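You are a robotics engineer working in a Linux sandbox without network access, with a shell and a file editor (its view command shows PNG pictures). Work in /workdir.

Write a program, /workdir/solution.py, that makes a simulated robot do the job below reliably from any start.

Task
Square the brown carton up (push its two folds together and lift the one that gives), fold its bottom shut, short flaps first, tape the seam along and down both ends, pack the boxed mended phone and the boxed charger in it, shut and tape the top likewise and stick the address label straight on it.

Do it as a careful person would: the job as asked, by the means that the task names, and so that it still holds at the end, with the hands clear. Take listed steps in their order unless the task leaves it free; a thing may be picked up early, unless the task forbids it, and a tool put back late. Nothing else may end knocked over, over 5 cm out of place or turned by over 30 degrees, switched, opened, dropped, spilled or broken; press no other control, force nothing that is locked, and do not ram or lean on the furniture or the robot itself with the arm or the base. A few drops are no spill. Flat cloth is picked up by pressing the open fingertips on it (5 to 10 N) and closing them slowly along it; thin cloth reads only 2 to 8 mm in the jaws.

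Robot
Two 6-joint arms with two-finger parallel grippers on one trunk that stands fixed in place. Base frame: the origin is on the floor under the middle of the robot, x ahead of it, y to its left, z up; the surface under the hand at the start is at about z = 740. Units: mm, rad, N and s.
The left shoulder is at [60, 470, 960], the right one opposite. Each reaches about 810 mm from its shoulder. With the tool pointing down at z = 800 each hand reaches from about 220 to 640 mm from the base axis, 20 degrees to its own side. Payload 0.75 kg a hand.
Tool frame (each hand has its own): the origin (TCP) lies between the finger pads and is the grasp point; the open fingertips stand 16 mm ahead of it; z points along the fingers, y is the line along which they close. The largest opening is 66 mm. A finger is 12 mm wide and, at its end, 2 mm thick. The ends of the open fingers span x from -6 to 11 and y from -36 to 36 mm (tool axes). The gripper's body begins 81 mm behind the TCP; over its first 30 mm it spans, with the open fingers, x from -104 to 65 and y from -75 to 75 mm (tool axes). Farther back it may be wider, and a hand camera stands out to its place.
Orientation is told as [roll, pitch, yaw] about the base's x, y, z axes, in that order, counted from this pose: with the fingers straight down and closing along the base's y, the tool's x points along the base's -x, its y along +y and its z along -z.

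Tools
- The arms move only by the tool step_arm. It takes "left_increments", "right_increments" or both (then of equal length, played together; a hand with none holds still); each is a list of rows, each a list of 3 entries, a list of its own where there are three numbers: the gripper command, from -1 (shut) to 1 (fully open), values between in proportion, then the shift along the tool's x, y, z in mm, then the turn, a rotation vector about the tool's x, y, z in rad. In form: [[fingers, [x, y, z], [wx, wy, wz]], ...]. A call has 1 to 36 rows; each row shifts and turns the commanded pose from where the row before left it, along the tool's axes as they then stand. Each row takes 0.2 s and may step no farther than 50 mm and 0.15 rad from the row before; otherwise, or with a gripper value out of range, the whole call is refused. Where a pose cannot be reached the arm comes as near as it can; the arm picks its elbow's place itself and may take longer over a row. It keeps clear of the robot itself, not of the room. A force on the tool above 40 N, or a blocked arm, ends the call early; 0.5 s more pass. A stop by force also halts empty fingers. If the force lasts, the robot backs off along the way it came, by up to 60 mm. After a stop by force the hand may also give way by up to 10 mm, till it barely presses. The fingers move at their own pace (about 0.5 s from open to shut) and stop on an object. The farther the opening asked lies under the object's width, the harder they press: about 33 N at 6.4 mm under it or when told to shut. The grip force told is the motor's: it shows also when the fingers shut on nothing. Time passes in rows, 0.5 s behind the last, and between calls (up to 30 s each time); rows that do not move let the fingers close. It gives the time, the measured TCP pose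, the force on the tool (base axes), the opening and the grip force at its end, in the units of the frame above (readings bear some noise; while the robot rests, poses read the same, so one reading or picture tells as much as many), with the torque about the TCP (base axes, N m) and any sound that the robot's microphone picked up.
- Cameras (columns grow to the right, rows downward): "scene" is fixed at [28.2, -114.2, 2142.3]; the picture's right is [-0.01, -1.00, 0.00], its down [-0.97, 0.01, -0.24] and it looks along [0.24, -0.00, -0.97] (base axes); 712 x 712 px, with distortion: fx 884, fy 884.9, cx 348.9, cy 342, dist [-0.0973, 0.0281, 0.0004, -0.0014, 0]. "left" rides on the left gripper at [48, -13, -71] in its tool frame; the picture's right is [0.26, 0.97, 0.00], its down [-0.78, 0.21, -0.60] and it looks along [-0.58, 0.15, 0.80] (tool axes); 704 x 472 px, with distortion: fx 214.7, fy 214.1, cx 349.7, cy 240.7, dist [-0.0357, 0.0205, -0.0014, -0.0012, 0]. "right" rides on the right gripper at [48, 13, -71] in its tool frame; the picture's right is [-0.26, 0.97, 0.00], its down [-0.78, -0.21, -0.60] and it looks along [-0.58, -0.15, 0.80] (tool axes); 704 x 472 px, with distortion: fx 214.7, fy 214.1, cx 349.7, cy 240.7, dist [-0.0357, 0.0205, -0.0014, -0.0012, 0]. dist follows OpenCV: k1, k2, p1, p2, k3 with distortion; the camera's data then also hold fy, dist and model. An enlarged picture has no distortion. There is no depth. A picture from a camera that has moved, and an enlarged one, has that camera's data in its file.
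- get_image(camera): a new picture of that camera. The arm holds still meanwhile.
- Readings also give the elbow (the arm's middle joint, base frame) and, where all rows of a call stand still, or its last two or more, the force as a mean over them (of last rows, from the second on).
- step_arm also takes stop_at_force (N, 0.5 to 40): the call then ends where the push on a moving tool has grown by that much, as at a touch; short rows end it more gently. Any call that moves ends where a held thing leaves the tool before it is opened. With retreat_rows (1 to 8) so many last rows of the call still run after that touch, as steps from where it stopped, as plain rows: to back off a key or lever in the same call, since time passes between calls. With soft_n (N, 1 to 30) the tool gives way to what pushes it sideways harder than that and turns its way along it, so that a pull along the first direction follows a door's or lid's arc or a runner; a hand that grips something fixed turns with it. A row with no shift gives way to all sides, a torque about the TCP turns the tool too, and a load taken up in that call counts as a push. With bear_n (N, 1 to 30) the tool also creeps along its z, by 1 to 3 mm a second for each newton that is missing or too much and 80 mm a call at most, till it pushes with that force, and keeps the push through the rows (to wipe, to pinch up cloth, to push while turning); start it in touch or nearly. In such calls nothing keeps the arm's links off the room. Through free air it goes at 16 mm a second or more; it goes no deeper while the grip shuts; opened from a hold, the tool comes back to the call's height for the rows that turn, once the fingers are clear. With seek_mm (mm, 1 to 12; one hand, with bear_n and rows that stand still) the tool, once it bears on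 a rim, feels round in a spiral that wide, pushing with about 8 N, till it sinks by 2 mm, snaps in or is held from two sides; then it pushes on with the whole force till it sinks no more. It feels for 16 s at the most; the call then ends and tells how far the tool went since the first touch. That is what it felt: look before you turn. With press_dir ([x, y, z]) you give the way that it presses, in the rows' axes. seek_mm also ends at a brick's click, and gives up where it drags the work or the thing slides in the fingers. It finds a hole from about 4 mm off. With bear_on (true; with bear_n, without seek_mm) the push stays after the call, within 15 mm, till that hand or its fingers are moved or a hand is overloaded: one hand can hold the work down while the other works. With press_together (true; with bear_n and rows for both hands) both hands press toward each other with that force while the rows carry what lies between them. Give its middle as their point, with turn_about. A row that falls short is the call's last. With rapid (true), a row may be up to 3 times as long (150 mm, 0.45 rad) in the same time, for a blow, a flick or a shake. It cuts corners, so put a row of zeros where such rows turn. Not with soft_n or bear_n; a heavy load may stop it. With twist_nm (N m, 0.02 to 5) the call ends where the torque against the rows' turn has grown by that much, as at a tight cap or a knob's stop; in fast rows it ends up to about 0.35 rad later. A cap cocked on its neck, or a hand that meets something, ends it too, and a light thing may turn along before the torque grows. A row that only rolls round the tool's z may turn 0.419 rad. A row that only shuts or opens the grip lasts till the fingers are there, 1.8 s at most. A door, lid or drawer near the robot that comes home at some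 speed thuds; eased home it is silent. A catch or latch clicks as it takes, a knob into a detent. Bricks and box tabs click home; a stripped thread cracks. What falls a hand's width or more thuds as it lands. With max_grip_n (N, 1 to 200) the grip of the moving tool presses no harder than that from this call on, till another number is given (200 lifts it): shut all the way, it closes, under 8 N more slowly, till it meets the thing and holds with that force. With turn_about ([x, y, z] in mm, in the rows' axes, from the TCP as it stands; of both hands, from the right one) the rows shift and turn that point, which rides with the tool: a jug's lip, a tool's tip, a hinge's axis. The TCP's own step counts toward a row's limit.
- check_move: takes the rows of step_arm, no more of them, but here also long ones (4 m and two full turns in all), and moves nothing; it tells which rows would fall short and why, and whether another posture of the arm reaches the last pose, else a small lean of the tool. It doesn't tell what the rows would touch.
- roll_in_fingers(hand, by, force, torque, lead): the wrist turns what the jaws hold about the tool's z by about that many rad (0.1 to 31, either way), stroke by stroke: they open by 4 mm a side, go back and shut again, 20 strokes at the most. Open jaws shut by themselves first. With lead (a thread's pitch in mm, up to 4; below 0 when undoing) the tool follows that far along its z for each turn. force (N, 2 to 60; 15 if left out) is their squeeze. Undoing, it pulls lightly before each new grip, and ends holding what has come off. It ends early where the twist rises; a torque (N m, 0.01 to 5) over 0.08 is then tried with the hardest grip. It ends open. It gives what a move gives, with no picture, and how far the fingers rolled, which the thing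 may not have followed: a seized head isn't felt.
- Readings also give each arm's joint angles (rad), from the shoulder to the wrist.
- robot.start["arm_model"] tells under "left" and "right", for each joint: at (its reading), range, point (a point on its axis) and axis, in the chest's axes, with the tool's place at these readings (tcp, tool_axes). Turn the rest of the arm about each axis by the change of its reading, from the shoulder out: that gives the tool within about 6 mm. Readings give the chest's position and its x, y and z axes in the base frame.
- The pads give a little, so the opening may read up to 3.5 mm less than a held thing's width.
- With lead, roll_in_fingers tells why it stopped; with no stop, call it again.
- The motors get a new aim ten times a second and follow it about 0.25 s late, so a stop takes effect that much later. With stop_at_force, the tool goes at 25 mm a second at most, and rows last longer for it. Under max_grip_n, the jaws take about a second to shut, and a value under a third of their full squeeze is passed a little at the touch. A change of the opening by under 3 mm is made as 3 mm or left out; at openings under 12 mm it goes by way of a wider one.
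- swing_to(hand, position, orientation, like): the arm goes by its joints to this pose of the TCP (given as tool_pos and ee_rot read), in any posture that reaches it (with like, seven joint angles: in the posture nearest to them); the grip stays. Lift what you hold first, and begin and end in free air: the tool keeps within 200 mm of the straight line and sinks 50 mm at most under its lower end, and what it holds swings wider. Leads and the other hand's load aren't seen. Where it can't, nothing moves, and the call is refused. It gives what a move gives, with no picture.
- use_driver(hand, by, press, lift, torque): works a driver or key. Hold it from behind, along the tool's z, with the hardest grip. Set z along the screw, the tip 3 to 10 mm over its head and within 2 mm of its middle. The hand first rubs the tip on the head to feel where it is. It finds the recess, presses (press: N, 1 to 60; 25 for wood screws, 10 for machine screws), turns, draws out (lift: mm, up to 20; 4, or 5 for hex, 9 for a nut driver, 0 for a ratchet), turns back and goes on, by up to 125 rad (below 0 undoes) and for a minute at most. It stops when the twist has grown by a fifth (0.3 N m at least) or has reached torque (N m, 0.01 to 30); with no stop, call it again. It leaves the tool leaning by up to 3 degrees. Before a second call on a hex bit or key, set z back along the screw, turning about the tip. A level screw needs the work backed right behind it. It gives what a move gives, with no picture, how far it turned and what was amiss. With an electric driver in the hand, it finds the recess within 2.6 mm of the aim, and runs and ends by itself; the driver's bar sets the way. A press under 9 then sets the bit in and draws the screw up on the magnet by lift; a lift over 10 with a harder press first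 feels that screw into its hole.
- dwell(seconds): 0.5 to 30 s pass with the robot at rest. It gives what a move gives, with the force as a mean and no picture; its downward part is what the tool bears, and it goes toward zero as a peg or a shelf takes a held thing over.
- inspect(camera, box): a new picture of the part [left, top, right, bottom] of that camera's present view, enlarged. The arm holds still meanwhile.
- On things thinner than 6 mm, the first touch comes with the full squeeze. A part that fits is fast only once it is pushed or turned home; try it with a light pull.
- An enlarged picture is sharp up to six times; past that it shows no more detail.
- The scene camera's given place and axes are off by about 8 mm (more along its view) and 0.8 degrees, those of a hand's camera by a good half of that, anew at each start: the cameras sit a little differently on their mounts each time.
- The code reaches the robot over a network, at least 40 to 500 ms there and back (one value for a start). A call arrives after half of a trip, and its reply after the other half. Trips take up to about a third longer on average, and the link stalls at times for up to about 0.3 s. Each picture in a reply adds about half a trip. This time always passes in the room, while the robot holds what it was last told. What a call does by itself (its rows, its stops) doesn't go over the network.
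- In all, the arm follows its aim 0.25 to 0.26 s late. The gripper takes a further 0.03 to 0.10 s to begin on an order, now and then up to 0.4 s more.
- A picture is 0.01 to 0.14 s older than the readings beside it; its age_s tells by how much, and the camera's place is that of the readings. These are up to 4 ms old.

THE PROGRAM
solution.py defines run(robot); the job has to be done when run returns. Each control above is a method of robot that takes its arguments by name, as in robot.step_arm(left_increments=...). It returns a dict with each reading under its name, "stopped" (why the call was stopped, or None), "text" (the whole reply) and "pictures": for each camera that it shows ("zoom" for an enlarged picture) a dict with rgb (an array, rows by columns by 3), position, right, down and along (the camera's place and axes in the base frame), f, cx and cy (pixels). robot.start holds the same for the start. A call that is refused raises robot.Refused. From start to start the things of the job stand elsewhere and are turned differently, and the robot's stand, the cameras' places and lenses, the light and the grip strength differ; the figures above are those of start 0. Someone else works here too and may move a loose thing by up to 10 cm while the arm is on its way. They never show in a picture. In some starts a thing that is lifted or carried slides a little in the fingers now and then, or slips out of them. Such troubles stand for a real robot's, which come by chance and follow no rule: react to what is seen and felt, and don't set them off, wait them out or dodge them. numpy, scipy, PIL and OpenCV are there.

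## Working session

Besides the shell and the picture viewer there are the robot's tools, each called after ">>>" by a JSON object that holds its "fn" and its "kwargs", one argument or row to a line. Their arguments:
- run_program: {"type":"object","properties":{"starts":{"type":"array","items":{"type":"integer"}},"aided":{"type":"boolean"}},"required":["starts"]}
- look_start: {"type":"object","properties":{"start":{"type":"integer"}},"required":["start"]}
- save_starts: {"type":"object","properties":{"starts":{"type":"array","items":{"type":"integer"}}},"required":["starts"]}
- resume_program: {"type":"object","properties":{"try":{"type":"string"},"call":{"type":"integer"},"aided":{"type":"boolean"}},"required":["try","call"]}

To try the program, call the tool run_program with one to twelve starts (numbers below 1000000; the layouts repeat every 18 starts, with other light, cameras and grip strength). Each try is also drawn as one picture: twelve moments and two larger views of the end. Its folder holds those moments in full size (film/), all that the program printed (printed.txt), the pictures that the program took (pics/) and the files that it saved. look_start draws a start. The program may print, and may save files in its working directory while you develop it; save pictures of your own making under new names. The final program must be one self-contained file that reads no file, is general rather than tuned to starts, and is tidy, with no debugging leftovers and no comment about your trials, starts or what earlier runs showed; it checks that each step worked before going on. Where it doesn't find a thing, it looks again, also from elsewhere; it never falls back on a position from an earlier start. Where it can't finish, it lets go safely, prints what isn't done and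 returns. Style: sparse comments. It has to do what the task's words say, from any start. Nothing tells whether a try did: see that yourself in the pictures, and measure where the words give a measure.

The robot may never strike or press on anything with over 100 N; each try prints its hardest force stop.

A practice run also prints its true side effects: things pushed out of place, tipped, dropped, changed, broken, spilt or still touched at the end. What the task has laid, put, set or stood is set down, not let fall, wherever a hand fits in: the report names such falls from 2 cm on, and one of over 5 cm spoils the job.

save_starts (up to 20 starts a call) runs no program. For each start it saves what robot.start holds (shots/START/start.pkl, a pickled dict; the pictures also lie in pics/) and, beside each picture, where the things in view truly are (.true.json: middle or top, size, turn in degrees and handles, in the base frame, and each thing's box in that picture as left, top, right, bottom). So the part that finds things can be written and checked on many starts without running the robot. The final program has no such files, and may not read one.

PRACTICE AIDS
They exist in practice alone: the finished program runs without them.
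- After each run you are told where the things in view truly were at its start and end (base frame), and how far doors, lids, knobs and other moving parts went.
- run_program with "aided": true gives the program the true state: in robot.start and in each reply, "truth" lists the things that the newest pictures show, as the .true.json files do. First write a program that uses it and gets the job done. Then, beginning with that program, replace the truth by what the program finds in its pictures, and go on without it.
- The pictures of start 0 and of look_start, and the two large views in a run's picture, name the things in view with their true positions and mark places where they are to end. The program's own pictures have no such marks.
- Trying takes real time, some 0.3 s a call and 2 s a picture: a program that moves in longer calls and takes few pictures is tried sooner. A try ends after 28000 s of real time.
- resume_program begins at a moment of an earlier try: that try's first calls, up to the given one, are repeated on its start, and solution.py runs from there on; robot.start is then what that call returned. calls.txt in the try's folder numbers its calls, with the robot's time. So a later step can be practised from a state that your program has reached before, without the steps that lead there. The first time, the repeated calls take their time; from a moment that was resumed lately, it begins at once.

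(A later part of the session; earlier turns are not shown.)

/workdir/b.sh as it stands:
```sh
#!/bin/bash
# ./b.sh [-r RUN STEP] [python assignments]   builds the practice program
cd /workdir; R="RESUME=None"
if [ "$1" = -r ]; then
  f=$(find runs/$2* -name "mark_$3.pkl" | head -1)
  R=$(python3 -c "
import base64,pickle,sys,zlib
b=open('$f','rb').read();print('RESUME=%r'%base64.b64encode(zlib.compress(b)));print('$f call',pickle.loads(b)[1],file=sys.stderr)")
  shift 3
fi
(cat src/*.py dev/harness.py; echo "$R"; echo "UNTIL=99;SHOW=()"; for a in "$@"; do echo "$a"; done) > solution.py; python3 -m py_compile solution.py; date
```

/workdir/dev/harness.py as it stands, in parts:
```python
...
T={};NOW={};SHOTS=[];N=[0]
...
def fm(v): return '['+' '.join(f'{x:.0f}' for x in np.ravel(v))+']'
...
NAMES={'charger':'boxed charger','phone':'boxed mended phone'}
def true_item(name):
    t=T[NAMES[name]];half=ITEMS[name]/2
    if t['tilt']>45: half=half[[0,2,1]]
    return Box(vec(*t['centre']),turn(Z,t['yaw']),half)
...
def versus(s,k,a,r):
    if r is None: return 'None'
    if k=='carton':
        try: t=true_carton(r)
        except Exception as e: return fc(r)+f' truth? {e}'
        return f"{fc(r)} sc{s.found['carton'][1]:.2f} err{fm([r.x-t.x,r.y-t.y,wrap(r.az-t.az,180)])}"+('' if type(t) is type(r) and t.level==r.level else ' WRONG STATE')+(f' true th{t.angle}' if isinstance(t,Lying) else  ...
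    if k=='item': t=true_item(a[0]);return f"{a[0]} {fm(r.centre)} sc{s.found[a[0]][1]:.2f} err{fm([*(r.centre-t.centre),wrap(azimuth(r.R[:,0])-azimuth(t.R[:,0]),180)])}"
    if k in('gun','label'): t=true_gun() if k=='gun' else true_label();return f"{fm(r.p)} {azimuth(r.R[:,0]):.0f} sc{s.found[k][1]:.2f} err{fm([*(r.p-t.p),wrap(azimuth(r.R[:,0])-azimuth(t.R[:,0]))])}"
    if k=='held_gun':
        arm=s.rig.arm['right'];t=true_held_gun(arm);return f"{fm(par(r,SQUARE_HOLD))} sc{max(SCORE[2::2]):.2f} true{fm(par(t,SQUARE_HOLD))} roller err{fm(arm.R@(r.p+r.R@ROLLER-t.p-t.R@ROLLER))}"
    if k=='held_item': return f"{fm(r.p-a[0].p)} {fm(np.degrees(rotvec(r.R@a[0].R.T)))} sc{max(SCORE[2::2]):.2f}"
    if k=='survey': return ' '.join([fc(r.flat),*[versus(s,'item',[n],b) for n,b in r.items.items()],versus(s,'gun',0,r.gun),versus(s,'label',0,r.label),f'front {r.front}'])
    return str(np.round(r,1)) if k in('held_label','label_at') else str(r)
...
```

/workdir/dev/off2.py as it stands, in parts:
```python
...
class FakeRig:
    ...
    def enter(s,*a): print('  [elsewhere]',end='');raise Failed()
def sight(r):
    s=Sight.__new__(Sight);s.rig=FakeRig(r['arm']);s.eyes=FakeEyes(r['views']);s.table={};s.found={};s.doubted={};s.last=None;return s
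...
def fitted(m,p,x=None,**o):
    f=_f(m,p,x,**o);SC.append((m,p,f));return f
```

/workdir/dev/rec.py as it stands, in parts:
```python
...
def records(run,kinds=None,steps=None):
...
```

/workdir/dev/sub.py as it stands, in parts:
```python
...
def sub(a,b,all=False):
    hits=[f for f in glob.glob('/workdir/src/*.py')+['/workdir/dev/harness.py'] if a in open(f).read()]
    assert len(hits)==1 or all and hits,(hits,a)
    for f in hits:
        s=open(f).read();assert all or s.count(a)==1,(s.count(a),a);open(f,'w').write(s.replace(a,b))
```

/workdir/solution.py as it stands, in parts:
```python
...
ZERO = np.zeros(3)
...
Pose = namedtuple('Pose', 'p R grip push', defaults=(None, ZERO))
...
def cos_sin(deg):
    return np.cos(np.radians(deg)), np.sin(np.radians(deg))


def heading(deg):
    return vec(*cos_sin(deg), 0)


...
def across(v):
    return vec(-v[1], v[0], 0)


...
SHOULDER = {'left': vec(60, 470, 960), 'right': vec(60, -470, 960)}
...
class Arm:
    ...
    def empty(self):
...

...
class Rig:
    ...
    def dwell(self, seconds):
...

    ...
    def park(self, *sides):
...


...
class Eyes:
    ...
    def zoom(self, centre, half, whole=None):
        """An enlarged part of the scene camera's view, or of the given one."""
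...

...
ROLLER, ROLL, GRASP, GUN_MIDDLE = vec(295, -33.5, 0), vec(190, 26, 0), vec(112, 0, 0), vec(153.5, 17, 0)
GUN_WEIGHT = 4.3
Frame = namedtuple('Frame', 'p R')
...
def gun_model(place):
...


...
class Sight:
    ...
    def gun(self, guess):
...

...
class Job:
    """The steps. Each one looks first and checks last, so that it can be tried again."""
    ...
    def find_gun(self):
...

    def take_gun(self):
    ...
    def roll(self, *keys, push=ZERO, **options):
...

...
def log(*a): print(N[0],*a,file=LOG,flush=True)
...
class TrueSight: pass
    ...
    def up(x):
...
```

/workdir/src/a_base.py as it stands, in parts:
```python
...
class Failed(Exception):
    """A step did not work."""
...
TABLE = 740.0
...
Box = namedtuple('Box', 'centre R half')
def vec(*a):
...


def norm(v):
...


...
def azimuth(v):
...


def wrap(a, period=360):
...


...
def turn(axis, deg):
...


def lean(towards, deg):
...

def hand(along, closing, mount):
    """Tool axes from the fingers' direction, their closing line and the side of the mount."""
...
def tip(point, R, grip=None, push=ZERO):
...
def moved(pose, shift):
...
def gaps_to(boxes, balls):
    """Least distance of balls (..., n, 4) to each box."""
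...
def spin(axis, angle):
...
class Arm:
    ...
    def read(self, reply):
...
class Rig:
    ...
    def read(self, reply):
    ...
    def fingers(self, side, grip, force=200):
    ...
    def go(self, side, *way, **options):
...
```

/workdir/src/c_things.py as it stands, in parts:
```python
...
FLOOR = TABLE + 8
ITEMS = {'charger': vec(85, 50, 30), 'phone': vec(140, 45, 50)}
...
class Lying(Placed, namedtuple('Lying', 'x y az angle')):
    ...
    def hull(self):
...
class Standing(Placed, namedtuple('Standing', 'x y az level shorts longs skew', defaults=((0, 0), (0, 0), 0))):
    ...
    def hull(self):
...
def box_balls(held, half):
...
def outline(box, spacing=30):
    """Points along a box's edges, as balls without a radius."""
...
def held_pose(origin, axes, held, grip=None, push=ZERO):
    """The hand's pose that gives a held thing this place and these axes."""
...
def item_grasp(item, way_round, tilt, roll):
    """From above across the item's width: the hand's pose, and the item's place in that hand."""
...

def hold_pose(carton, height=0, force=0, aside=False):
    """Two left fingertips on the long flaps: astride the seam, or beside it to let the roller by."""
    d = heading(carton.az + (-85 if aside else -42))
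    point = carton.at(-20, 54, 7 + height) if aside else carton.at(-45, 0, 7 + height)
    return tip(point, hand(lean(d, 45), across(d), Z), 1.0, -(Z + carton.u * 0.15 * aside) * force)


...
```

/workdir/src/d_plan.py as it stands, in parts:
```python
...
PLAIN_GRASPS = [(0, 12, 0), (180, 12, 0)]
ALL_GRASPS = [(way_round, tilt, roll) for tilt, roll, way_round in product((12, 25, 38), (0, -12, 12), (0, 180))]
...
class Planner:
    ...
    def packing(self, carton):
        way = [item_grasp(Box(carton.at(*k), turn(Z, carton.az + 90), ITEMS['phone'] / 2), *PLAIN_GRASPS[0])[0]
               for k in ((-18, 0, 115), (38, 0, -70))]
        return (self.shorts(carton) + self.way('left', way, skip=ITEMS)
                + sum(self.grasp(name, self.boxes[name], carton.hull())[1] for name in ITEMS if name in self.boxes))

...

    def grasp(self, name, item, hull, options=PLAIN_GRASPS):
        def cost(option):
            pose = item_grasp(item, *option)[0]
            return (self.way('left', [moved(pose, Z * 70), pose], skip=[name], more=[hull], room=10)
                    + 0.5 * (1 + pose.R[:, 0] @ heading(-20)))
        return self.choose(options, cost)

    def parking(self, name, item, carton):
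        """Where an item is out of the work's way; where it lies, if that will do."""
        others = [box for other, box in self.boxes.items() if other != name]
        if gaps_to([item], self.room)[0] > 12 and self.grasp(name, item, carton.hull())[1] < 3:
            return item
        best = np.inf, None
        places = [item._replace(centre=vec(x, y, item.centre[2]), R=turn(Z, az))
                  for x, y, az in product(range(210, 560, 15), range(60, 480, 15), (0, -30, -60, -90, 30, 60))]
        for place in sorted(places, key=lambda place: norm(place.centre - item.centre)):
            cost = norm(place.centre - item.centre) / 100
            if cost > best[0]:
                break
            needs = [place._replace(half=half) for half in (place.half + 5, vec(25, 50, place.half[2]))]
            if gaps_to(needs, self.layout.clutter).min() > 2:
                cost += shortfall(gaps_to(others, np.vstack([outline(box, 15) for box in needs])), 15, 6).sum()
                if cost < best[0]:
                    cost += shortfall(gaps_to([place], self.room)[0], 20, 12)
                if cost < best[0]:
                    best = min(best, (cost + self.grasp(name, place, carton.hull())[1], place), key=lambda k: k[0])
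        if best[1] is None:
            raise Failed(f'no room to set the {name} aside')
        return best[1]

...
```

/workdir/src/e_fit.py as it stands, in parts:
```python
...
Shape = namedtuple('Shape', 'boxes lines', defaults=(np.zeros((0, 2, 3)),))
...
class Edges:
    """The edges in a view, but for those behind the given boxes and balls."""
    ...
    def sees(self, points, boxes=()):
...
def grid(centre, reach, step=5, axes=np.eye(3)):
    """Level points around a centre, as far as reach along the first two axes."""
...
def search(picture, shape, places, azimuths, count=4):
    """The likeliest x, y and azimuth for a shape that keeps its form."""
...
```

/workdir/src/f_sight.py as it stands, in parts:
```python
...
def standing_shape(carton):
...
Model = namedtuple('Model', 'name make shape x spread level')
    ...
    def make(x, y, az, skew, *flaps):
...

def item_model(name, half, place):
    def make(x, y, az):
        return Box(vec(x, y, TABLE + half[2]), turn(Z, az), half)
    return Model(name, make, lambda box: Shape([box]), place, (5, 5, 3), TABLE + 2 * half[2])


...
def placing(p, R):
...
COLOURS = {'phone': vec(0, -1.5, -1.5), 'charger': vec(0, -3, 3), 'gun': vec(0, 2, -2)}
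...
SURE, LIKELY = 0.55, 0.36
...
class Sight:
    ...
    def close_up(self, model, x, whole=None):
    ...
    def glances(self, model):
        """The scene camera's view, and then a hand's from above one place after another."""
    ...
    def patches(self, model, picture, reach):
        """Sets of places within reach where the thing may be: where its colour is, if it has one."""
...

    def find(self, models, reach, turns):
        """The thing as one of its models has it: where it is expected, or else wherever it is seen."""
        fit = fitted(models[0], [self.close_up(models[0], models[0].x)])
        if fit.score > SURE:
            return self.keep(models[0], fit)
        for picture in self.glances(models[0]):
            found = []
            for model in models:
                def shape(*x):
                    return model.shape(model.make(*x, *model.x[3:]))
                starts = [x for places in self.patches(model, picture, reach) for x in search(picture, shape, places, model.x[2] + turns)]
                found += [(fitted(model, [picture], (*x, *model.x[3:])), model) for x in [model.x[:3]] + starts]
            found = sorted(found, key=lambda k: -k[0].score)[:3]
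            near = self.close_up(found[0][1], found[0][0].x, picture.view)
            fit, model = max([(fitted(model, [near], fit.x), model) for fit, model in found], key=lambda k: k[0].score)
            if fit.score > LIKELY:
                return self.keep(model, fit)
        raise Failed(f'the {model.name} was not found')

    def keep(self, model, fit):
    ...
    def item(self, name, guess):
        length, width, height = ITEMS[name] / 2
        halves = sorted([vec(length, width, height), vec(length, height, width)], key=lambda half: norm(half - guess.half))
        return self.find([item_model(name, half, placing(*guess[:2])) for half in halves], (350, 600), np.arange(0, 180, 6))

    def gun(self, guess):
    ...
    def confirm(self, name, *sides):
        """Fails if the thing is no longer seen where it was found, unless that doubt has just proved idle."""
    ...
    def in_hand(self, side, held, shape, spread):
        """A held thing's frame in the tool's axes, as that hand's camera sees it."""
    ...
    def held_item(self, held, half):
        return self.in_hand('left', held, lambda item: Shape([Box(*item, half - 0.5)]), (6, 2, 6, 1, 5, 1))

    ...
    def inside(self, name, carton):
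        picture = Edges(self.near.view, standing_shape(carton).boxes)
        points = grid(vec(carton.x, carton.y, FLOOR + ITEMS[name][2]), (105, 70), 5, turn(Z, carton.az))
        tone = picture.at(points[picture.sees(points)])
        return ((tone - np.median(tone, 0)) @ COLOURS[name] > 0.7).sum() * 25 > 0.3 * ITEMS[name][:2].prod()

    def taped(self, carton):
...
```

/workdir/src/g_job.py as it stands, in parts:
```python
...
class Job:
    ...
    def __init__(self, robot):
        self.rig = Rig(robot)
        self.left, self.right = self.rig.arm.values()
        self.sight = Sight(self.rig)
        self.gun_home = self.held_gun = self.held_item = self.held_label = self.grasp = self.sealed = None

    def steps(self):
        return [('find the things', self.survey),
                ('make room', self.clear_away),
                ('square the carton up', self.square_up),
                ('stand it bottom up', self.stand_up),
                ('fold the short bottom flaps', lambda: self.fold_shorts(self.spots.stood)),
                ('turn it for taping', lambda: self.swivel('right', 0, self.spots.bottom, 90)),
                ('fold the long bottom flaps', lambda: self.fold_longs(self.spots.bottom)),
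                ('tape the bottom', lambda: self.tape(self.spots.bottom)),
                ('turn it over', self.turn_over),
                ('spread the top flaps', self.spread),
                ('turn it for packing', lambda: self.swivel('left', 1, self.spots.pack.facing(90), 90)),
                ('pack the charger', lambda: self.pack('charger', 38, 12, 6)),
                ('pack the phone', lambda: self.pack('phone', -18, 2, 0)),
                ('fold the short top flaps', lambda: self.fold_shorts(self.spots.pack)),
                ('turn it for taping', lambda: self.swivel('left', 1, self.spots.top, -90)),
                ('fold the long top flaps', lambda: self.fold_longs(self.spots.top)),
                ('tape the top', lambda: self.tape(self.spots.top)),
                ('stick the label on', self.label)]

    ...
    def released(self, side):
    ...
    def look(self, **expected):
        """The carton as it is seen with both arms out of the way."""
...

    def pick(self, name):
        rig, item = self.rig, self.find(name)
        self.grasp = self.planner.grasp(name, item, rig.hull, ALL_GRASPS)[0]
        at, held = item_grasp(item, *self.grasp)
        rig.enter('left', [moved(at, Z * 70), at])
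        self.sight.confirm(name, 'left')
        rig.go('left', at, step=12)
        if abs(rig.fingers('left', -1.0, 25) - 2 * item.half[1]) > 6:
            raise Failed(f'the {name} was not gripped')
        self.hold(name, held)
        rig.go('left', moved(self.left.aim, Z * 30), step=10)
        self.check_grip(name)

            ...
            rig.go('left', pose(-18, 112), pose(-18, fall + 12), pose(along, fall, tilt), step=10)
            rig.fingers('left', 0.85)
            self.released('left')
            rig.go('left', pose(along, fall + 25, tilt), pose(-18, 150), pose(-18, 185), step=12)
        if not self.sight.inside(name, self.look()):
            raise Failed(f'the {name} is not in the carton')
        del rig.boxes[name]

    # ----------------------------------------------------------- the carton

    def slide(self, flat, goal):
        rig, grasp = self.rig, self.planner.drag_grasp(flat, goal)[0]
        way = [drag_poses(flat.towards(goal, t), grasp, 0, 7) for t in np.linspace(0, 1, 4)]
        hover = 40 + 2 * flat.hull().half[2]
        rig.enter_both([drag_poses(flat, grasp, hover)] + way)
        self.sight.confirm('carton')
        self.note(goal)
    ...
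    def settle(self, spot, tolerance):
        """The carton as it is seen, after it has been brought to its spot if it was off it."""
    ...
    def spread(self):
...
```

```bash
cd /workdir/dev && cat sub.py && cat off2.py | head -30 && python3 - <<'E'
import sys
from sub import sub
sub("""    axes = turn(Z, azimuth(item.R[:, 0]) + way_round) @ turn(X, roll)
    pose = tip(item.centre + axes @ vec(10, 0, item.half[2] - 16), axes @ hand(lean(X, tilt), Y, X), 1.0)
""","""    axes = turn(Z, azimuth(item.R[:, 0]) + way_round)
    pose = tip(item.centre + axes @ vec(10, 0, item.half[2] - 16), axes @ turn(X, roll) @ hand(lean(X, tilt), Y, X), 1.0)
""")
sub("""        return make(*best.x * (1, 0, 1, 0, 1, spread[5] > 2))""","""        return make(*best.x * (vec(*spread) > 2))""")
E
cat > t1.py <<'E'
exec(open('off2.py').read())
def trial(r,spread,roll):
    a=r['arm']['left'];held,half=r['args'];t=r['truth'][NAMES['phone' if half[0]>60 else 'charger']]
    s=sight(r);s.eyes.picture=lambda side:r['views'][0]
    h=s.in_hand('left',held,lambda item:Shape([Box(*item,half-.5)]),spread)
    R=a.R@h.R;d=R.T@(a.p+a.R@h.p-vec(*t['centre']))
    return f"{fm(d[:2])} y{wrap(azimuth(R[:,0])-t['yaw'],180):.0f} t{np.degrees(np.arccos(R[2,2])):.0f}/{t['tilt']}"
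for run in ['084_start12','084_start15','084_start4','084_start2','084_start16']:
    for r in records(run,kinds=['held_item']):
        print(run,r['step'],round(r['arm']['left'].gap,1),'  |  '.join(trial(r,sp,0) for sp in ((6,2,6,1,5,1),(6,2,6,6,5,3),(6,3,6,6,5,3))))
E
python3 t1.py
```

```text
import glob
def sub(a,b,all=False):
    hits=[f for f in glob.glob('/workdir/src/*.py')+['/workdir/dev/harness.py'] if a in open(f).read()]
    assert len(hits)==1 or all and hits,(hits,a)
    for f in hits:
        s=open(f).read();assert all or s.count(a)==1,(s.count(a),a);open(f,'w').write(s.replace(a,b))
exec(open('rec.py').read())
def crop(v,centre,half,n=712):
    reach=min(half*v.f[0]/norm(centre-v.c),v.size.min()/2-1);m=np.clip(v.project(centre),reach,v.size-reach);d=unit(np.r_[(m-v.middle)/v.f,1])
    w=View.__new__(View);w.__dict__.update(v.__dict__);k=n/2/reach;w.f=v.f*k;w.middle=(v.middle-m)*k+n/2;w.size=vec(n,n)
    w.rgb=cv2.warpAffine(v.rgb,np.array([[k,0,n/2-m[0]*k],[0,k,n/2-m[1]*k]]),(n,n),flags=cv2.INTER_CUBIC);return w
class FakeEyes:
    def __init__(s,views): s.views=views;s.n=0
    def calibrate(s): pass
    def picture(s,camera):
        c=[v for v in s.views if v.camera==camera]
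        return min(c,key=lambda v:v.f[0]) if camera=='scene' else c[-1]
    def zoom(s,centre,half,whole=None):
        s.n+=1;c=[v for v in s.views if v.camera=='scene' and v.inside(v.project(centre+vec((1,1,0),(1,-1,0),(-1,1,0),(-1,-1,0))*half*.55)).all()]
        v=max(c,key=lambda v:v.f[0]) if c else s.picture('scene');return crop(v,centre,half)
class FakeRig:
    def __init__(s,arm): s.arm,s.boxes,s.hull=arm,{'platform':PLATFORM},TABLE_TOP
    def park(s,*a): pass
    def enter(s,*a): print('  [elsewhere]',end='');raise Failed()
def sight(r):
    s=Sight.__new__(Sight);s.rig=FakeRig(r['arm']);s.eyes=FakeEyes(r['views']);s.table={};s.found={};s.doubted={};s.last=None;return s
SC=[]
_f=fitted
def fitted(m,p,x=None,**o):
    f=_f(m,p,x,**o);SC.append((m,p,f));return f
084_start12 1 44.4 [-1 -2] y-1 t1/1  |  [-1 -2] y-1 t1/1  |  [-1 -2] y-0 t1/1
084_start12 1 51.4 [-1 -2] y-0 t1/12  |  [-0 -0] y0 t11/12  |  [-0 -2] y1 t12/12
084_start12 11 48.3 [-3 -2] y-1 t1/1  |  [-3 -2] y-0 t0/1  |  [-3 -3] y-0 t1/1
084_start12 11 48.3 [-3 -1] y-0 t0/1  |  [-3 -2] y0 t1/1  |  [-3 -2] y-0 t1/1
084_start12 12 47.6 [2 -5] y-1 t1/13  |  [2 -5] y-0 t1/13  |  [1 -7] y-0 t1/13
084_start12 12 47.6 [3 -4] y-0 t1/12  |  [2 -1] y-0 t8/12  |  [1 -3] y-0 t10/12
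084_start15 1 44.5 [6 -1] y-0 t1/0  |  [5 -1] y0 t1/0  |  [6 -1] y0 t1/0
084_start15 1 48.3 [-2 -2] y0 t1/0  |  [-2 -2] y0 t1/0  |  [-2 -2] y0 t1/0
084_start15 11 48.3 [0 -2] y-0 t0/1  |  [-0 -2] y0 t0/1  |  [-0 -3] y-0 t1/1
084_start15 11 48.3 [-1 -3] y-1 t0/0  |  [-1 -2] y-1 t1/0  |  [-1 -3] y-1 t1/0
084_start15 12 45.4 [0 -2] y-4 t4/11  |  [-0 -1] y-5 t4/11  |  [1 2] y-4 t4/11
084_start15 12 45.4 [1 -1] y-4 t1/8  |  [-2 -1] y-1 t8/8  |  [0 -3] y-1 t8/8
084_start4 1 48.3 [-3 1] y0 t0/0  |  [-3 1] y1 t0/0  |  [-2 1] y1 t0/0
084_start4 11 51.6 [3 2] y0 t1/13  |  [3 4] y-0 t13/13  |  [3 2] y-0 t13/13
084_start4 11 51.6 [2 1] y1 t0/13  |  [2 4] y1 t10/13  |  [2 3] y1 t11/13
084_start4 12 44.6 [2 3] y0 t1/1  |  [4 3] y0 t1/1  |  [3 3] y0 t1/1
084_start4 12 44.6 [2 3] y0 t0/1  |  [3 3] y0 t0/1  |  [2 3] y0 t0/1
084_start2 1 47.9 [-2 -1] y0 t1/12  |  [1 3] y0 t12/12  |  [1 1] y1 t11/12
084_start2 1 51.3 [-3 2] y-1 t0/11  |  [-3 3] y0 t6/11  |  [-3 2] y0 t6/11
084_start2 11 48.4 [-3 2] y-0 t2/0  |  [-2 2] y0 t2/0  |  [-2 2] y-0 t2/0
084_start2 11 48.4 [-3 3] y0 t0/2  |  [-3 3] y0 t2/2  |  [-3 3] y-0 t0/2
084_start2 12 44.7 [-1 2] y-0 t1/0  |  [-2 2] y-0 t0/0  |  [-2 2] y-0 t0/0
084_start2 12 44.7 [-0 3] y-0 t0/1  |  [-1 3] y-0 t0/1  |  [-1 2] y-0 t0/1
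084_start16 1 44.5 [-2 2] y0 t1/1  |  [-3 3] y1 t1/1  |  [-3 3] y1 t1/1
084_start16 1 51.5 [-2 -0] y-0 t1/12  |  [-2 2] y1 t11/12  |  [-2 0] y1 t12/12
084_start16 11 48.4 [2 3] y0 t1/1  |  [1 2] y1 t0/1  |  [1 3] y1 t1/1
084_start16 11 48.4 [1 2] y0 t0/0  |  [1 2] y0 t1/0  |  [1 3] y0 t1/0
084_start16 12 44.5 [2 2] y0 t1/1  |  [3 2] y0 t2/1  |  [-0 2] y0 t1/1
084_start16 12 44.5 [2 2] y0 t0/1  |  [3 2] y0 t0/1  |  [4 3] y0 t0/1
```

```bash
cd /workdir/dev && python3 - <<'E'
from sub import sub
sub("""lambda item: Shape([Box(*item, half - 0.5)]), (6, 2, 6, 1, 5, 1))""","""lambda item: Shape([Box(*item, half - 0.5)]), (6, 2, 6, 4, 5, 2))""")
sub("""def hold_pose(carton""","""def item_pose(centre, axes, held):
    \"\"\"The hand's pose for a held item; the fingers stay level even if it sits askew between them.\"\"\"
    return held_pose(centre, axes @ spin(0, -np.arctan(held.R[1, 2] / held.R[1, 1])), held)


def hold_pose(carton""")
sub("""def item_model(name, half, place):
    def make(x, y, az):
        return Box(vec(x, y, TABLE + half[2]), turn(Z, az), half)
    return Model(name, make, lambda box: Shape([box]), place, (5, 5, 3), TABLE + 2 * half[2])
""","""def item_models(name, guess, base):
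    \"\"\"The item on either of its long faces.\"\"\"
    def model(half):
        return Model(name, lambda x, y, az: Box(vec(x, y, base + half[2]), turn(Z, az), half), lambda box: Shape([box]),
                     placing(*guess[:2]), (5, 5, 3), base + 2 * half[2])
    half = ITEMS[name] / 2
    return [model(half) for half in sorted([half, half[[0, 2, 1]]], key=lambda half: norm(half - guess.half))]
""")
sub("""        length, width, height = ITEMS[name] / 2
        halves = sorted([vec(length, width, height), vec(length, height, width)], key=lambda half: norm(half - guess.half))
        return self.find([item_model(name, half, placing(*guess[:2])) for half in halves], (350, 600), np.arange(0, 180, 6))
""","""        return self.find(item_models(name, guess, TABLE), (350, 600), np.arange(0, 180, 6))
""")
sub("""        picture = Edges(self.near.view, standing_shape(carton).boxes)
        points = grid(vec(carton.x, carton.y, FLOOR + ITEMS[name][2]), (105, 70), 5, turn(Z, carton.az))
        tone = picture.at(points[picture.sees(points)])
        return ((tone - np.median(tone, 0)) @ COLOURS[name] > 0.7).sum() * 25 > 0.3 * ITEMS[name][:2].prod()
""","""        \"\"\"Where the item lies in the open carton, if it does.\"\"\"
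        picture = Edges(self.near.view, standing_shape(carton).boxes)
        points = grid(vec(carton.x, carton.y, FLOOR + ITEMS[name][2]), (105, 70), 4, turn(Z, carton.az))
        points = points[picture.sees(points)]
        tone = picture.at(points)
        points = points[(tone - np.median(tone, 0)) @ COLOURS[name] > 0.7]
        if len(points) * 16 < 0.3 * ITEMS[name][:2].prod():
            return None
        models = item_models(name, Box(points.mean(0), np.eye(3), ITEMS[name] / 2), FLOOR)
        return self.keep(*self.likeliest(models, picture, lambda _: [points], np.arange(0, 180, 6))[0])
""")
sub("""        for picture in self.glances(models[0]):
            found = []
            for model in models:
                def shape(*x):
                    return model.shape(model.make(*x, *model.x[3:]))
                starts = [x for places in self.patches(model, picture, reach) for x in search(picture, shape, places, model.x[2] + turns)]
                found += [(fitted(model, [picture], (*x, *model.x[3:])), model) for x in [model.x[:3]] + starts]
            found = sorted(found, key=lambda k: -k[0].score)[:3]
            near = self.close_up(found[0][1], found[0][0].x, picture.view)
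            fit, model = max([(fitted(model, [near], fit.x), model) for fit, model in found], key=lambda k: k[0].score)
            if fit.score > LIKELY:
""","""        for picture in self.glances(models[0]):
            found = self.likeliest(models, picture, lambda model: self.patches(model, picture, reach), turns)[:3]
            near = self.close_up(found[0][0], found[0][1].x, picture.view)
            model, fit = max([(model, fitted(model, [near], fit.x)) for model, fit in found], key=lambda k: k[1].score)
            if fit.score > LIKELY:
""")
sub("""    def find(self, models, reach, turns):""","""    def likeliest(self, models, picture, patches, turns):
        \"\"\"Models and their fits, the best first.\"\"\"
        found = []
        for model in models:
            def shape(*x):
                return model.shape(model.make(*x, *model.x[3:]))
            starts = [x for places in patches(model) for x in search(picture, shape, places, model.x[2] + turns)]
            found += [(model, fitted(model, [picture], (*x, *model.x[3:]))) for x in [model.x[:3]] + starts]
        return sorted(found, key=lambda k: -k[1].score)

    def find(self, models, reach, turns):""")
sub("""    def grasp(self, name, item, hull, options=PLAIN_GRASPS):""","""    def grasp(self, name, item, more, options=PLAIN_GRASPS):""")
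sub("skip=[name], more=[hull], room=10","skip=[name], more=more, room=10")
sub("self.grasp(name, self.boxes[name], carton.hull())[1] for","self.grasp(name, self.boxes[name], [carton.hull()])[1] for")
sub("self.grasp(name, item, carton.hull())[1] < 3","self.grasp(name, item, [carton.hull()])[1] < 3")
sub("cost + self.grasp(name, place, carton.hull())[1]","cost + self.grasp(name, place, [carton.hull()])[1]")
s=open('../src/g_job.py').read()
a=s.index("    def pick(self, name):");b=s.index("    # ----------------------------------------------------------- the carton")
s=s[:a]+'''    def pick(self, name, item, around, hover=70, lift=30):
        rig = self.rig
        rig.boxes[name] = item
        self.grasp = self.planner.grasp(name, item, around, ALL_GRASPS)[0]
        at, held = item_grasp(item, *self.grasp)
        rig.enter('left', [moved(at, Z * hover), at])
        self.sight.confirm(name, 'left')
        rig.go('left', at, step=12)
        if abs(rig.fingers('left', -1.0, 25) - 2 * item.half[1]) > 6:
            raise Failed(f'the {name} was not gripped')
        self.held_item, self.left.load = (name, held), box_balls(held, item.half)
        rig.go('left', moved(self.left.aim, Z * lift), step=10)
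        self.check_grip()

    def check_grip(self):
        if self.left.gap < 20:
            name = self.held_item[0]
            self.released('left')
            raise Failed(f'the {name} slipped out')

    def measure_item(self):
        self.check_grip()
        name, held = self.held_item
        half = self.rig.boxes[name].half
        held = self.sight.held_item(held, half)
        self.held_item, self.left.load = (name, held), box_balls(held, half)
        return held

    def set_down(self, place):
        rig, (name, held) = self.rig, self.held_item
        way_round = self.planner.grasp(name, place, [rig.hull], [(k, self.grasp[1], 0) for k in (0, 180)])[0][0]
        half = rig.boxes[name].half
        centre, axes, _ = rig.boxes[name] = Box(vec(*place.centre[:2], TABLE + half[2]), place.R @ turn(Z, way_round), half)
        rig.enter('left', [item_pose(centre + Z * height, axes, held) for height in (45, 0)])
        held = self.measure_item()
        rig.go('left', item_pose(centre + Z * 15, axes, held), item_pose(centre, axes, held), step=8)
        rig.fingers('left', 1.0)
        self.released('left')
        rig.go('left', moved(self.left.aim, Z * 70))

    def clear_away(self):
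        """Sets aside the items that lie where the work is done."""
        for name in ('phone', 'charger'):
            item, place = self.find(name), self.places[name]
            if norm(item.centre - place.centre) < 15:
                continue
            if any(gaps_to([self.rig.boxes[other]], outline(place, 10))[0] < 15 for other in ITEMS if other != name):
                place = self.places[name] = self.planner.parking(name, item, self.spots.pack)
            if place is not item:
                self.pick(name, item, [self.rig.hull])
                self.set_down(place)
                if norm(self.find(name).centre - place.centre) > 15:
                    raise Failed(f'the {name} is not where it was put')

    def lower_in(self, carton, middle, along, fall, tilt):
        """Lowers the held item between the flaps, and takes it to its place above the floor."""
        rig, aside = self.rig, 1
        height = FLOOR + rig.boxes[self.held_item[0]].half[2] - carton.level

        def pose(along, up, tilt=0):
            return item_pose(carton.at(along, aside, height + up), turn(carton.v, -tilt) @ turn(Z, carton.az + 90), self.held_item[1])

        rig.enter('left', [pose(middle, 190), pose(along, fall, tilt)])
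        self.measure_item()
        rig.go('left', pose(middle, 185), step=12)
        for _ in range(3):
            rig.go('left', pose(middle, 120), step=12)
            self.measure_item()
            rig.go('left', pose(middle, 112), pose(middle, 76), step=10)
            slope = (self.left.R @ self.measure_item().R)[2, 0]
            if abs(slope) < 0.1:
                break
            aside -= 4 * np.sign(slope)  # the higher end has caught on the rim
        else:
            rig.go('left', pose(middle, 185), step=12)
            raise Failed('the item catches on the rim')
        rig.go('left', pose(middle, fall + 12), pose(along, fall, tilt), step=10)
        way_out = pose(along, fall + 25, tilt), pose(middle, 150), pose(middle, 185)
        rig.fingers('left', 0.85)
        self.released('left')
        rig.go('left', *way_out, step=12)

    def misfit(self, name, item, carton):
        """Whether the item is not in the carton, or lies where the phone has to go."""
        if item is None or name == 'phone':
            return item is None
        self.far_end = np.sign((item.centre - carton.at(0)) @ carton.u)
        return (self.far_end * (outline(item)[:, :3] - carton.at(0)) @ carton.u).min() < 3

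    def pack(self, name):
        rig, carton = self.rig, self.settle(self.spots.pack, 35)
        item = self.sight.inside(name, carton)
        if self.misfit(name, item, carton):
            if item:
                self.pick(name, item, standing_shape(carton).boxes, 170, 170)
            else:
                self.pick(name, self.find(name), [rig.hull])
            if self.grasp[1] > 12:
                self.set_down(self.places[name])
                raise Failed(f'the {name} had to be fetched nearer first')
            middle = -18 * self.far_end
            self.lower_in(carton, *((middle, middle, 2, 0) if name == 'phone' else (-18, 38, 12, 6)))
            carton = self.look()
            if self.misfit(name, self.sight.inside(name, carton), carton):
                raise Failed(f'the {name} is not in its place in the carton')
        rig.boxes.pop(name, None)

'''+s[b:]
s=s.replace("lambda: self.pack('charger', 38, 12, 6)","lambda: self.pack('charger')").replace("lambda: self.pack('phone', -18, 2, 0)","lambda: self.pack('phone')")
s=s.replace("self.grasp = self.sealed = None\n","self.grasp = self.sealed = None\n        self.far_end = 1\n")
open('../src/g_job.py','w').write(s)
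sub("""    if k=='held_item':""","""    if k=='inside': t=true_item(a[0]);return f"{a[0]} {fm(r.centre)} {fm(r.half)} sc{s.found[a[0]][1]:.2f} err{fm([*(r.centre-t.centre),wrap(azimuth(r.R[:,0])-azimuth(t.R[:,0]),180)])} along {(r.centre-a[1].at(0))@a[1].u:.0f}"
    if k=='held_item':""")
E
cat > t1.py <<'E'
exec(open('off2.py').read())
for run in sorted(glob.glob('/workdir/runs/084*')):
    R=records(os.path.basename(run),steps=(11,12))
    for q,r in zip(R,R[1:]):
        if r['kind']=='inside' and r['result']:
            s=sight(q);s.near=Edges(q['views'][-1]);T.update(q['truth']);res=s.inside(*r['args']);print(r['run'],versus(s,'inside',r['args'],res),round((np.sign(1)*(outline(res)[:,:3]-r['args'][1].at(0))@r['args'][1].u).min()))
E
python3 t1.py
```

```text
084_start12 charger [343 -40 763] [42 25 15] sc0.58 err[-2 -2 1 -1] along 42 16
084_start12 phone [368 19 770] [70 25 22] sc0.41 err[21 8 -76 -4] along -25 -65
084_start14 charger [334 -45 763] [42 25 15] sc0.66 err[-0 -0 1 -1] along 41 15
084_start14 phone [336 12 770] [70 25 22] sc0.49 err[1 -1 -0 -0] along -17 -42
084_start15 charger [403 -11 763] [42 25 15] sc0.67 err[-0 -3 1 -1] along 43 17
084_start15 phone [391 46 773] [70 22 25] sc0.53 err[-0 -5 2 -1] along -16 -41
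084_start16 charger [335 -35 763] [42 25 15] sc0.64 err[0 4 1 0] along 39 14
084_start16 phone [336 17 770] [70 25 22] sc0.56 err[1 -2 -0 1] along -13 -38
084_start2 charger [337 -41 763] [42 25 15] sc0.69 err[-1 2 1 0] along 41 15
084_start2 phone [337 15 770] [70 25 22] sc0.45 err[-0 2 -0 -0] along -16 -42
084_start4 charger [348 -48 763] [42 25 15] sc0.70 err[3 3 1 1] along 39 13
084_start4 phone [342 5 773] [70 22 25] sc0.65 err[1 0 2 1] along -15 -39
```

```bash
cd /workdir && sed -i 's/far_end/charger_end/g' src/g_job.py; ls runs | tail -32 | tr '\n' ' '; for r in 075_start3 077_start0 070_start5 078_start0 079_start0; do ls runs/$r/pics 2>/dev/null | grep zoom.png | tail -3 | tr '\n' ' '; echo $r; done; grep -h "SEE gun\|FAILED" runs/075_start3/log.txt runs/077_start0/log.txt runs/078*/log.txt runs/079*/log.txt | cut -c1-120
```

```text
068_start8 069_start8 070_start5 071_start5 072_start5 073_start5 074_start5 075_start0 075_start3 075_start9 076_start0 077_start0 077_start11 077_start12 077_start9 078_start0 079_start0 080_start0 081_start1 081_start13 081_start14 081_start15 081_start16 081_start7 082_start14 083_start9 084_start12 084_start14 084_start15 084_start16 084_start2 084_start4 419_zoom.png 425_zoom.png 429_zoom.png 075_start3
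349_zoom.png 350_zoom.png 351_zoom.png 077_start0
242_zoom.png 243_zoom.png 244_zoom.png 070_start5
240_zoom.png 244_zoom.png 254_zoom.png 078_start0
384_zoom.png 392_zoom.png 512_zoom.png 079_start0
191 SEE gun [349 -461 769] 10 sc0.69 err[3 3 0 -0] 0.1s
284 FAILED stopped (right hand): the held thing left the tool; the commanded pose is now the measured one check:318<swin
319 SEE gun None 4.6s
319 FAILED the gun was not found find:1481<gun:1533<g:2247<take_gun:1944<tape:2031<step:2270
352 SEE gun None 5.6s
352 FAILED the gun was not found find:1481<gun:1533<g:2247<take_gun:1944<tape:2031<step:2270
385 SEE gun None 5.6s
385 FAILED the gun was not found find:1481<gun:1533<g:2247<take_gun:1944<tape:2031<step:2270
204 SEE gun [255 -514 769] 10 sc0.71 err[9 1 0 -0] 0.1s
301 FAILED stopped in row 1 (right hand): the held thing left the tool; the commanded pose is now the measured one check
309 SEE gun [342 -260 769] -47 sc0.66 err[11 1 0 -0] 2.3s
309 FAILED the right arm cannot reach enter:472<take_gun:1974<tape:2058<<lambda>:1633<step:2297
311 SEE gun [342 -260 769] -47 sc0.64 err[11 1 0 -0] 0.1s
311 FAILED the right arm cannot reach enter:472<take_gun:1974<tape:2058<<lambda>:1633<step:2297
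313 SEE gun [342 -260 769] -47 sc0.65 err[11 1 0 -0] 0.1s
313 FAILED the right arm cannot reach enter:472<take_gun:1974<tape:2058<<lambda>:1633<step:2297
204 SEE gun [255 -514 769] 10 sc0.72 err[9 1 0 -0] 0.1s
299 FAILED stopped in row 4 (right hand): the held thing left the tool; the commanded pose is now the measured one check
204 SEE gun [255 -514 769] 10 sc0.74 err[9 1 0 -0] 0.1s
338 SEE gun [252 -513 769] 11 sc0.74 err[9 2 0 -0] 0.1s
```

```bash
cd /workdir && python3 - <<'E'
import glob
for r in ('075_start3','077_start0','070_start5','078_start0'):
    print(r,sorted(glob.glob(f'runs/{r}/film/*'))[-4:])
E
ls runs/075_start3/pics | grep png | tail -30 | tr '\n' ' '; S=$(ls runs/075_start3/pics/*_scene.png | tail -1); S2=$(ls runs/077_start0/pics/*_scene.png | tail -1); python3 - <<E
import cv2,glob,numpy as np
ims=[cv2.imread("$S"),cv2.imread("$S2")]
ims=[cv2.resize(i[80:480,250:700],None,fx=1.2,fy=1.2) for i in ims]
cv2.imwrite('pics/m.png',np.hstack(ims))
E
```

```text
075_start3 ['runs/075_start3/film/08_582s.png', 'runs/075_start3/film/09_624s.png', 'runs/075_start3/film/10_682s.png', 'runs/075_start3/film/11_728s.png']
077_start0 ['runs/077_start0/film/08_269s.png', 'runs/077_start0/film/09_387s.png', 'runs/077_start0/film/10_491s.png', 'runs/077_start0/film/11_577s.png']
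070_start5 ['runs/070_start5/film/08_422s.png', 'runs/070_start5/film/09_422s.png', 'runs/070_start5/film/10_422s.png', 'runs/070_start5/film/11_422s.png']
078_start0 ['runs/078_start0/film/08_301s.png', 'runs/078_start0/film/09_387s.png', 'runs/078_start0/film/10_466s.png', 'runs/078_start0/film/11_571s.png']
368_zoom.png 369_zoom.png 370_scene.png 371_zoom.png 374_right.png 375_zoom.png 380_left.png 381_zoom.png 384_left.png 385_zoom.png 390_right.png 391_zoom.png 395_right.png 396_zoom.png 400_zoom.png 401_scene.png 402_zoom.png 403_zoom.png 404_scene.png 405_zoom.png 408_right.png 409_zoom.png 414_left.png 415_zoom.png 418_left.png 419_zoom.png 424_right.png 425_zoom.png 428_right.png 429_zoom.png 
```

View /workdir/pics/m.png

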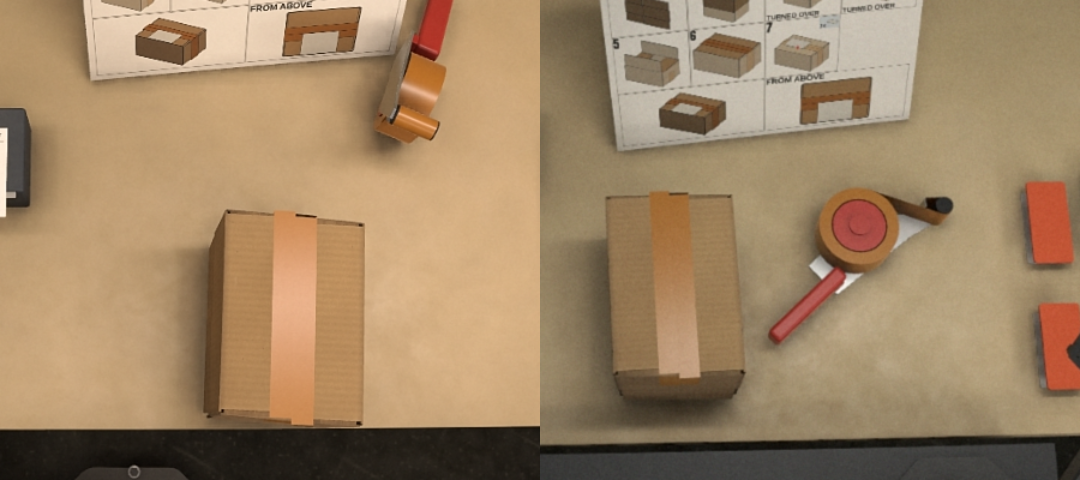

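```bash
cd /workdir/dev && python3 - <<'E'
from sub import sub
sub("""GUN_WEIGHT = 4.3
""","""GUN_WEIGHT, HANDLE_END = 4.3, vec(35, 0, 0)
# The ways it can lie, with the height of the roll's middle: on its plate, on its other side, roll down and roll up.
GUN_RESTS = [(np.eye(3), 29), (turn(X, 180), 28), (turn(Y, -20) @ turn(X, -90), 54.5), (turn(Y, -7) @ turn(X, 90), 59.5)]
""")
sub("""def roller_pose(carton, held, along""","""def dangle_pose(gun, mount, tilt=0, pitch=0, shift=ZERO):
    \"\"\"The fingers from above on the handle's end, which turns between them as the gun is raised on its head.\"\"\"
    s, (cos, sin) = gun.R[:, 0], cos_sin(pitch)
    return Pose(gun.p + gun.R @ HANDLE_END + (s * (1 - cos) + Z * sin) * 262 + shift, hand(lean(s, tilt), gun.R[:, 1], s * mount))


def raising_way(gun, mount, tilt):
    inwards = (SHOULDER['right'] - gun.p) * (1, 1, 0)
    inwards *= max(0, 1 - 460 / norm(inwards))
    return [dangle_pose(gun, mount, tilt * (1 - t), 0, Z * 300 * t + inwards * t * t) for t in np.linspace(0, 1, 5)]


def laying_way(gun, mount):
    return [dangle_pose(gun, mount, 0, 90, Z * 35)] + [dangle_pose(gun, mount, tilt, pitch, gun.R[:, 0] * pitch / 4 + Z * rise)
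                                                       for pitch, tilt, rise in ((90, 14, 25), (78, 14, 0), (60, 6, 0), (45, 0, 0), (30, 0, 0), (15, 0, 0), (0, 0, 0))]


def roll_pose(gun, mount, shift, force=0):
    \"\"\"A shut fingertip, leaning away from the shoulder, beside the middle of the roll.\"\"\"
    point = gun.p + gun.R @ ROLL
    out = heading(azimuth(point - SHOULDER['right']))
    return tip(point + shift, hand(lean(out, 22), out, across(out) * mount), -1.0, -Z * force)


def roller_pose(carton, held, along""")
sub("""def gun_model(place):
    def make(x, y, az):
        return Frame(vec(x, y, TABLE + 29) - turn(Z, az) @ ROLL, turn(Z, az))
    return Model('gun', make, gun_shape, place, (5, 5, 2), TABLE + 54)
""","""def gun_model(place, rest):
    def make(x, y, az):
        R = turn(Z, az) @ rest[0]
        return Frame(vec(x, y, TABLE + rest[1]) - R @ ROLL, R)
    return Model('gun', make, gun_shape, place, (5, 5, 2), TABLE + 54)
""")
sub("""gun_model(placing(guess.p + guess.R @ ROLL, guess.R))]""","""gun_model(placing(guess.p + guess.R @ ROLL, guess.R), GUN_RESTS[0])]""")
E
cat > x8.py <<'E'
def snap(job,tag):
    job.rig.park();v=job.sight.eyes.zoom(vec(470,-430,770),280);absorb_t=T['red tape gun'];log('GUN',tag,absorb_t);return v
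def hang(self,gun,home,mount,mount2):
    rig=self.rig;way=raising_way(gun,mount,0)
    rig.enter('right',[moved(way[0],Z*80)._replace(grip=0.7)]+way)
    rig.go('right',way[0],step=15);log('gap',rig.fingers('right',-1.0,14))
    rig.go('right',*way[1:3],step=15);self.right.weight=GUN_WEIGHT;rig.go('right',*way[3:],step=15)
    self.sight.eyes.picture('scene');log('GUN hang',T['red tape gun'],self.right.p)
    way=laying_way(home,mount2);self.right.load=vec((0,0,100,40),(0,0,160,60),(0,0,250,40))
    rig.enter('right',way);rig.go('right',*way[1:3],step=12);self.right.weight=2
    self.sight.eyes.picture('scene');log('GUN touch',T['red tape gun'],self.right.p)
    rig.go('right',*way[3:],step=12);rig.fingers('right',0.7);self.right.empty();rig.go('right',moved(self.right.aim,Z*80))
def tape(self,spot):
    self.rig.park();self.find_gun();home=self.gun;B=Frame(home.p,home.R@turn(X,180))
    snap(self,'A')
    hang(self,home,B,1,-1);snap(self,'B')
    t=T['red tape gun']
    hang(self,B,home,1,-1);snap(self,'A again')
    self.find_gun();self.take_gun();self.rig.fingers('right',1.0);self.released('right');self.rig.dwell(2);snap(self,'drop')
Job.tape=tape
E
cd ..; ./b.sh -r 084_start4 7 'UNTIL=8'; cat dev/x8.py >> solution.py
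```

```text
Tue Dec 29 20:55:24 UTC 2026runs/084_start4/mark_7.pkl call 211
```

>>> {"fn": "resume_program", "kwargs": {
  "try": "runs/084_start4",
  "call": 211,
  "aided": true
}}

```text
start 4: the program ran to its end; ended at 675 s after 148 calls; force stops 0; side effects: gp pad0 was pushed out of place; gp pad1 was pushed out of place; picture: runs/085_start4/film.png
truly, at the start (base frame, mm): brown carton middle [503.0, -60.0, 742.0], turned -83.0 degrees; boxed mended phone middle [348.0, 245.0, 765.0], turned 93.0 degrees; brown carton inside top [459.0, -65.0, 818.0], turned -83.0 degrees; boxed charger middle [381.0, 102.0, 755.0], turned 89.0 degrees; address label middle [486.0, 167.0, 815.0], turned -81.0 degrees; brown carton front bottom flap middle [415.0, -71.0, 742.0], turned to 0.0 degrees (shut 90.0, open 0.0); brown carton left bottom flap middle [415.0, -35.0, 748.0], turned to 0.0 degrees (shut 90.0, open 0.0); brown carton back bottom flap middle [433.0, -219.0, 751.0], turned to 0.0 degrees (shut 90.0, open 0.0); label feeder middle [512.0, 171.0, 777.0], turned -81.0 degrees; brown carton left wall middle [499.0, -25.0, 748.0], turned to 2.0 degrees (shut 90.0, open 0.0); brown carton back wall middle [521.0, -209.0, 751.0], turned to 178.0 degrees (shut 90.0, open 0.0); brown carton left top flap middle [583.0, -15.0, 748.0], turned to 0.0 degrees (shut 90.0, open 0.0); brown carton front top flap middle [591.0, -49.0, 742.0], turned to 0.0 degrees (shut 90.0, open 0.0); brown carton back top flap middle [609.0, -198.0, 751.0], turned to 0.0 degrees (shut 90.0, open 0.0); grey caddy middle [441.0, 440.0, 764.0], turned -90.0 degrees; red tape gun middle [444.0, -471.0, 769.0], turned 10.0 degrees
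truly, at the end (base frame, mm): brown carton middle [374.0, -234.0, 866.0], turned 1.0 degrees; boxed mended phone middle [348.0, 245.0, 765.0], turned 93.0 degrees; brown carton inside top [372.0, -158.0, 911.0], turned 1.0 degrees; boxed charger middle [432.0, 283.0, 755.0], turned -90.0 degrees; address label middle [486.0, 167.0, 815.0], turned -81.0 degrees; orange press pad middle [375.0, -664.0, 766.0], turned -172.0 degrees; press pad rest middle [345.0, -684.0, 752.0], turned -117.0 degrees; bare display middle [358.0, -758.0, 766.0], turned -90.0 degrees; brown carton front bottom flap middle [373.0, -204.0, 940.0], turned to 53.3 degrees (shut 90.0, open 0.0); cracked black glass middle [374.0, -758.0, 768.0], turned -90.0 degrees; red tape gun middle [455.0, -722.0, 782.0], turned 69.0 degrees
truly, parts that move: brown carton front bottom flap turns from 90 (shut) to 0 (open) degrees: 0 at the start, -0.9 to 90.4 on the way, 53.3 at the end; brown carton left bottom flap turns from 90 (shut) to 0 (open) degrees: 0 at the start, 0 to 155.1 on the way, 94 at the end; brown carton back bottom flap turns from 90 (shut) to 0 (open) degrees: 0 at the start, 0 to 90 on the way, 52.8 at the end; brown carton left wall turns from 90 (shut) to 0 (open) degrees: 2 at the start, 2 to 133.1 on the way, 87.4 at the end; brown carton back wall turns from 90 (shut) to 0 (open) degrees: 178 at the start, 46.9 to 178 on the way, 92.6 at the end; brown carton left top flap turns from 90 (shut) to 0 (open) degrees: 0 at the start, 0 to 0 on the way, 0 at the end; brown carton front top flap turns from 90 (shut) to 0 (open) degrees: 0 at the start, 0 to 3.2 on the way, 0.1 at the end; brown carton back top flap turns from 90 (shut) to 0 (open) degrees: 0 at the start, -0.5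 to 2 on the way, 1.6 at the end
  @260 step 7 Trying again: stopped in row 4 (right hand): the held thing left the tool; the commanded pose is now the measured one
  @294 step 7 Trying again: the gun was not found
  @325 step 7 Trying again: the gun was not found
  @356 step 7 Giving up: the gun was not found
NOT DONE from 7 tape the bottom
calls 359 cpu 12
```

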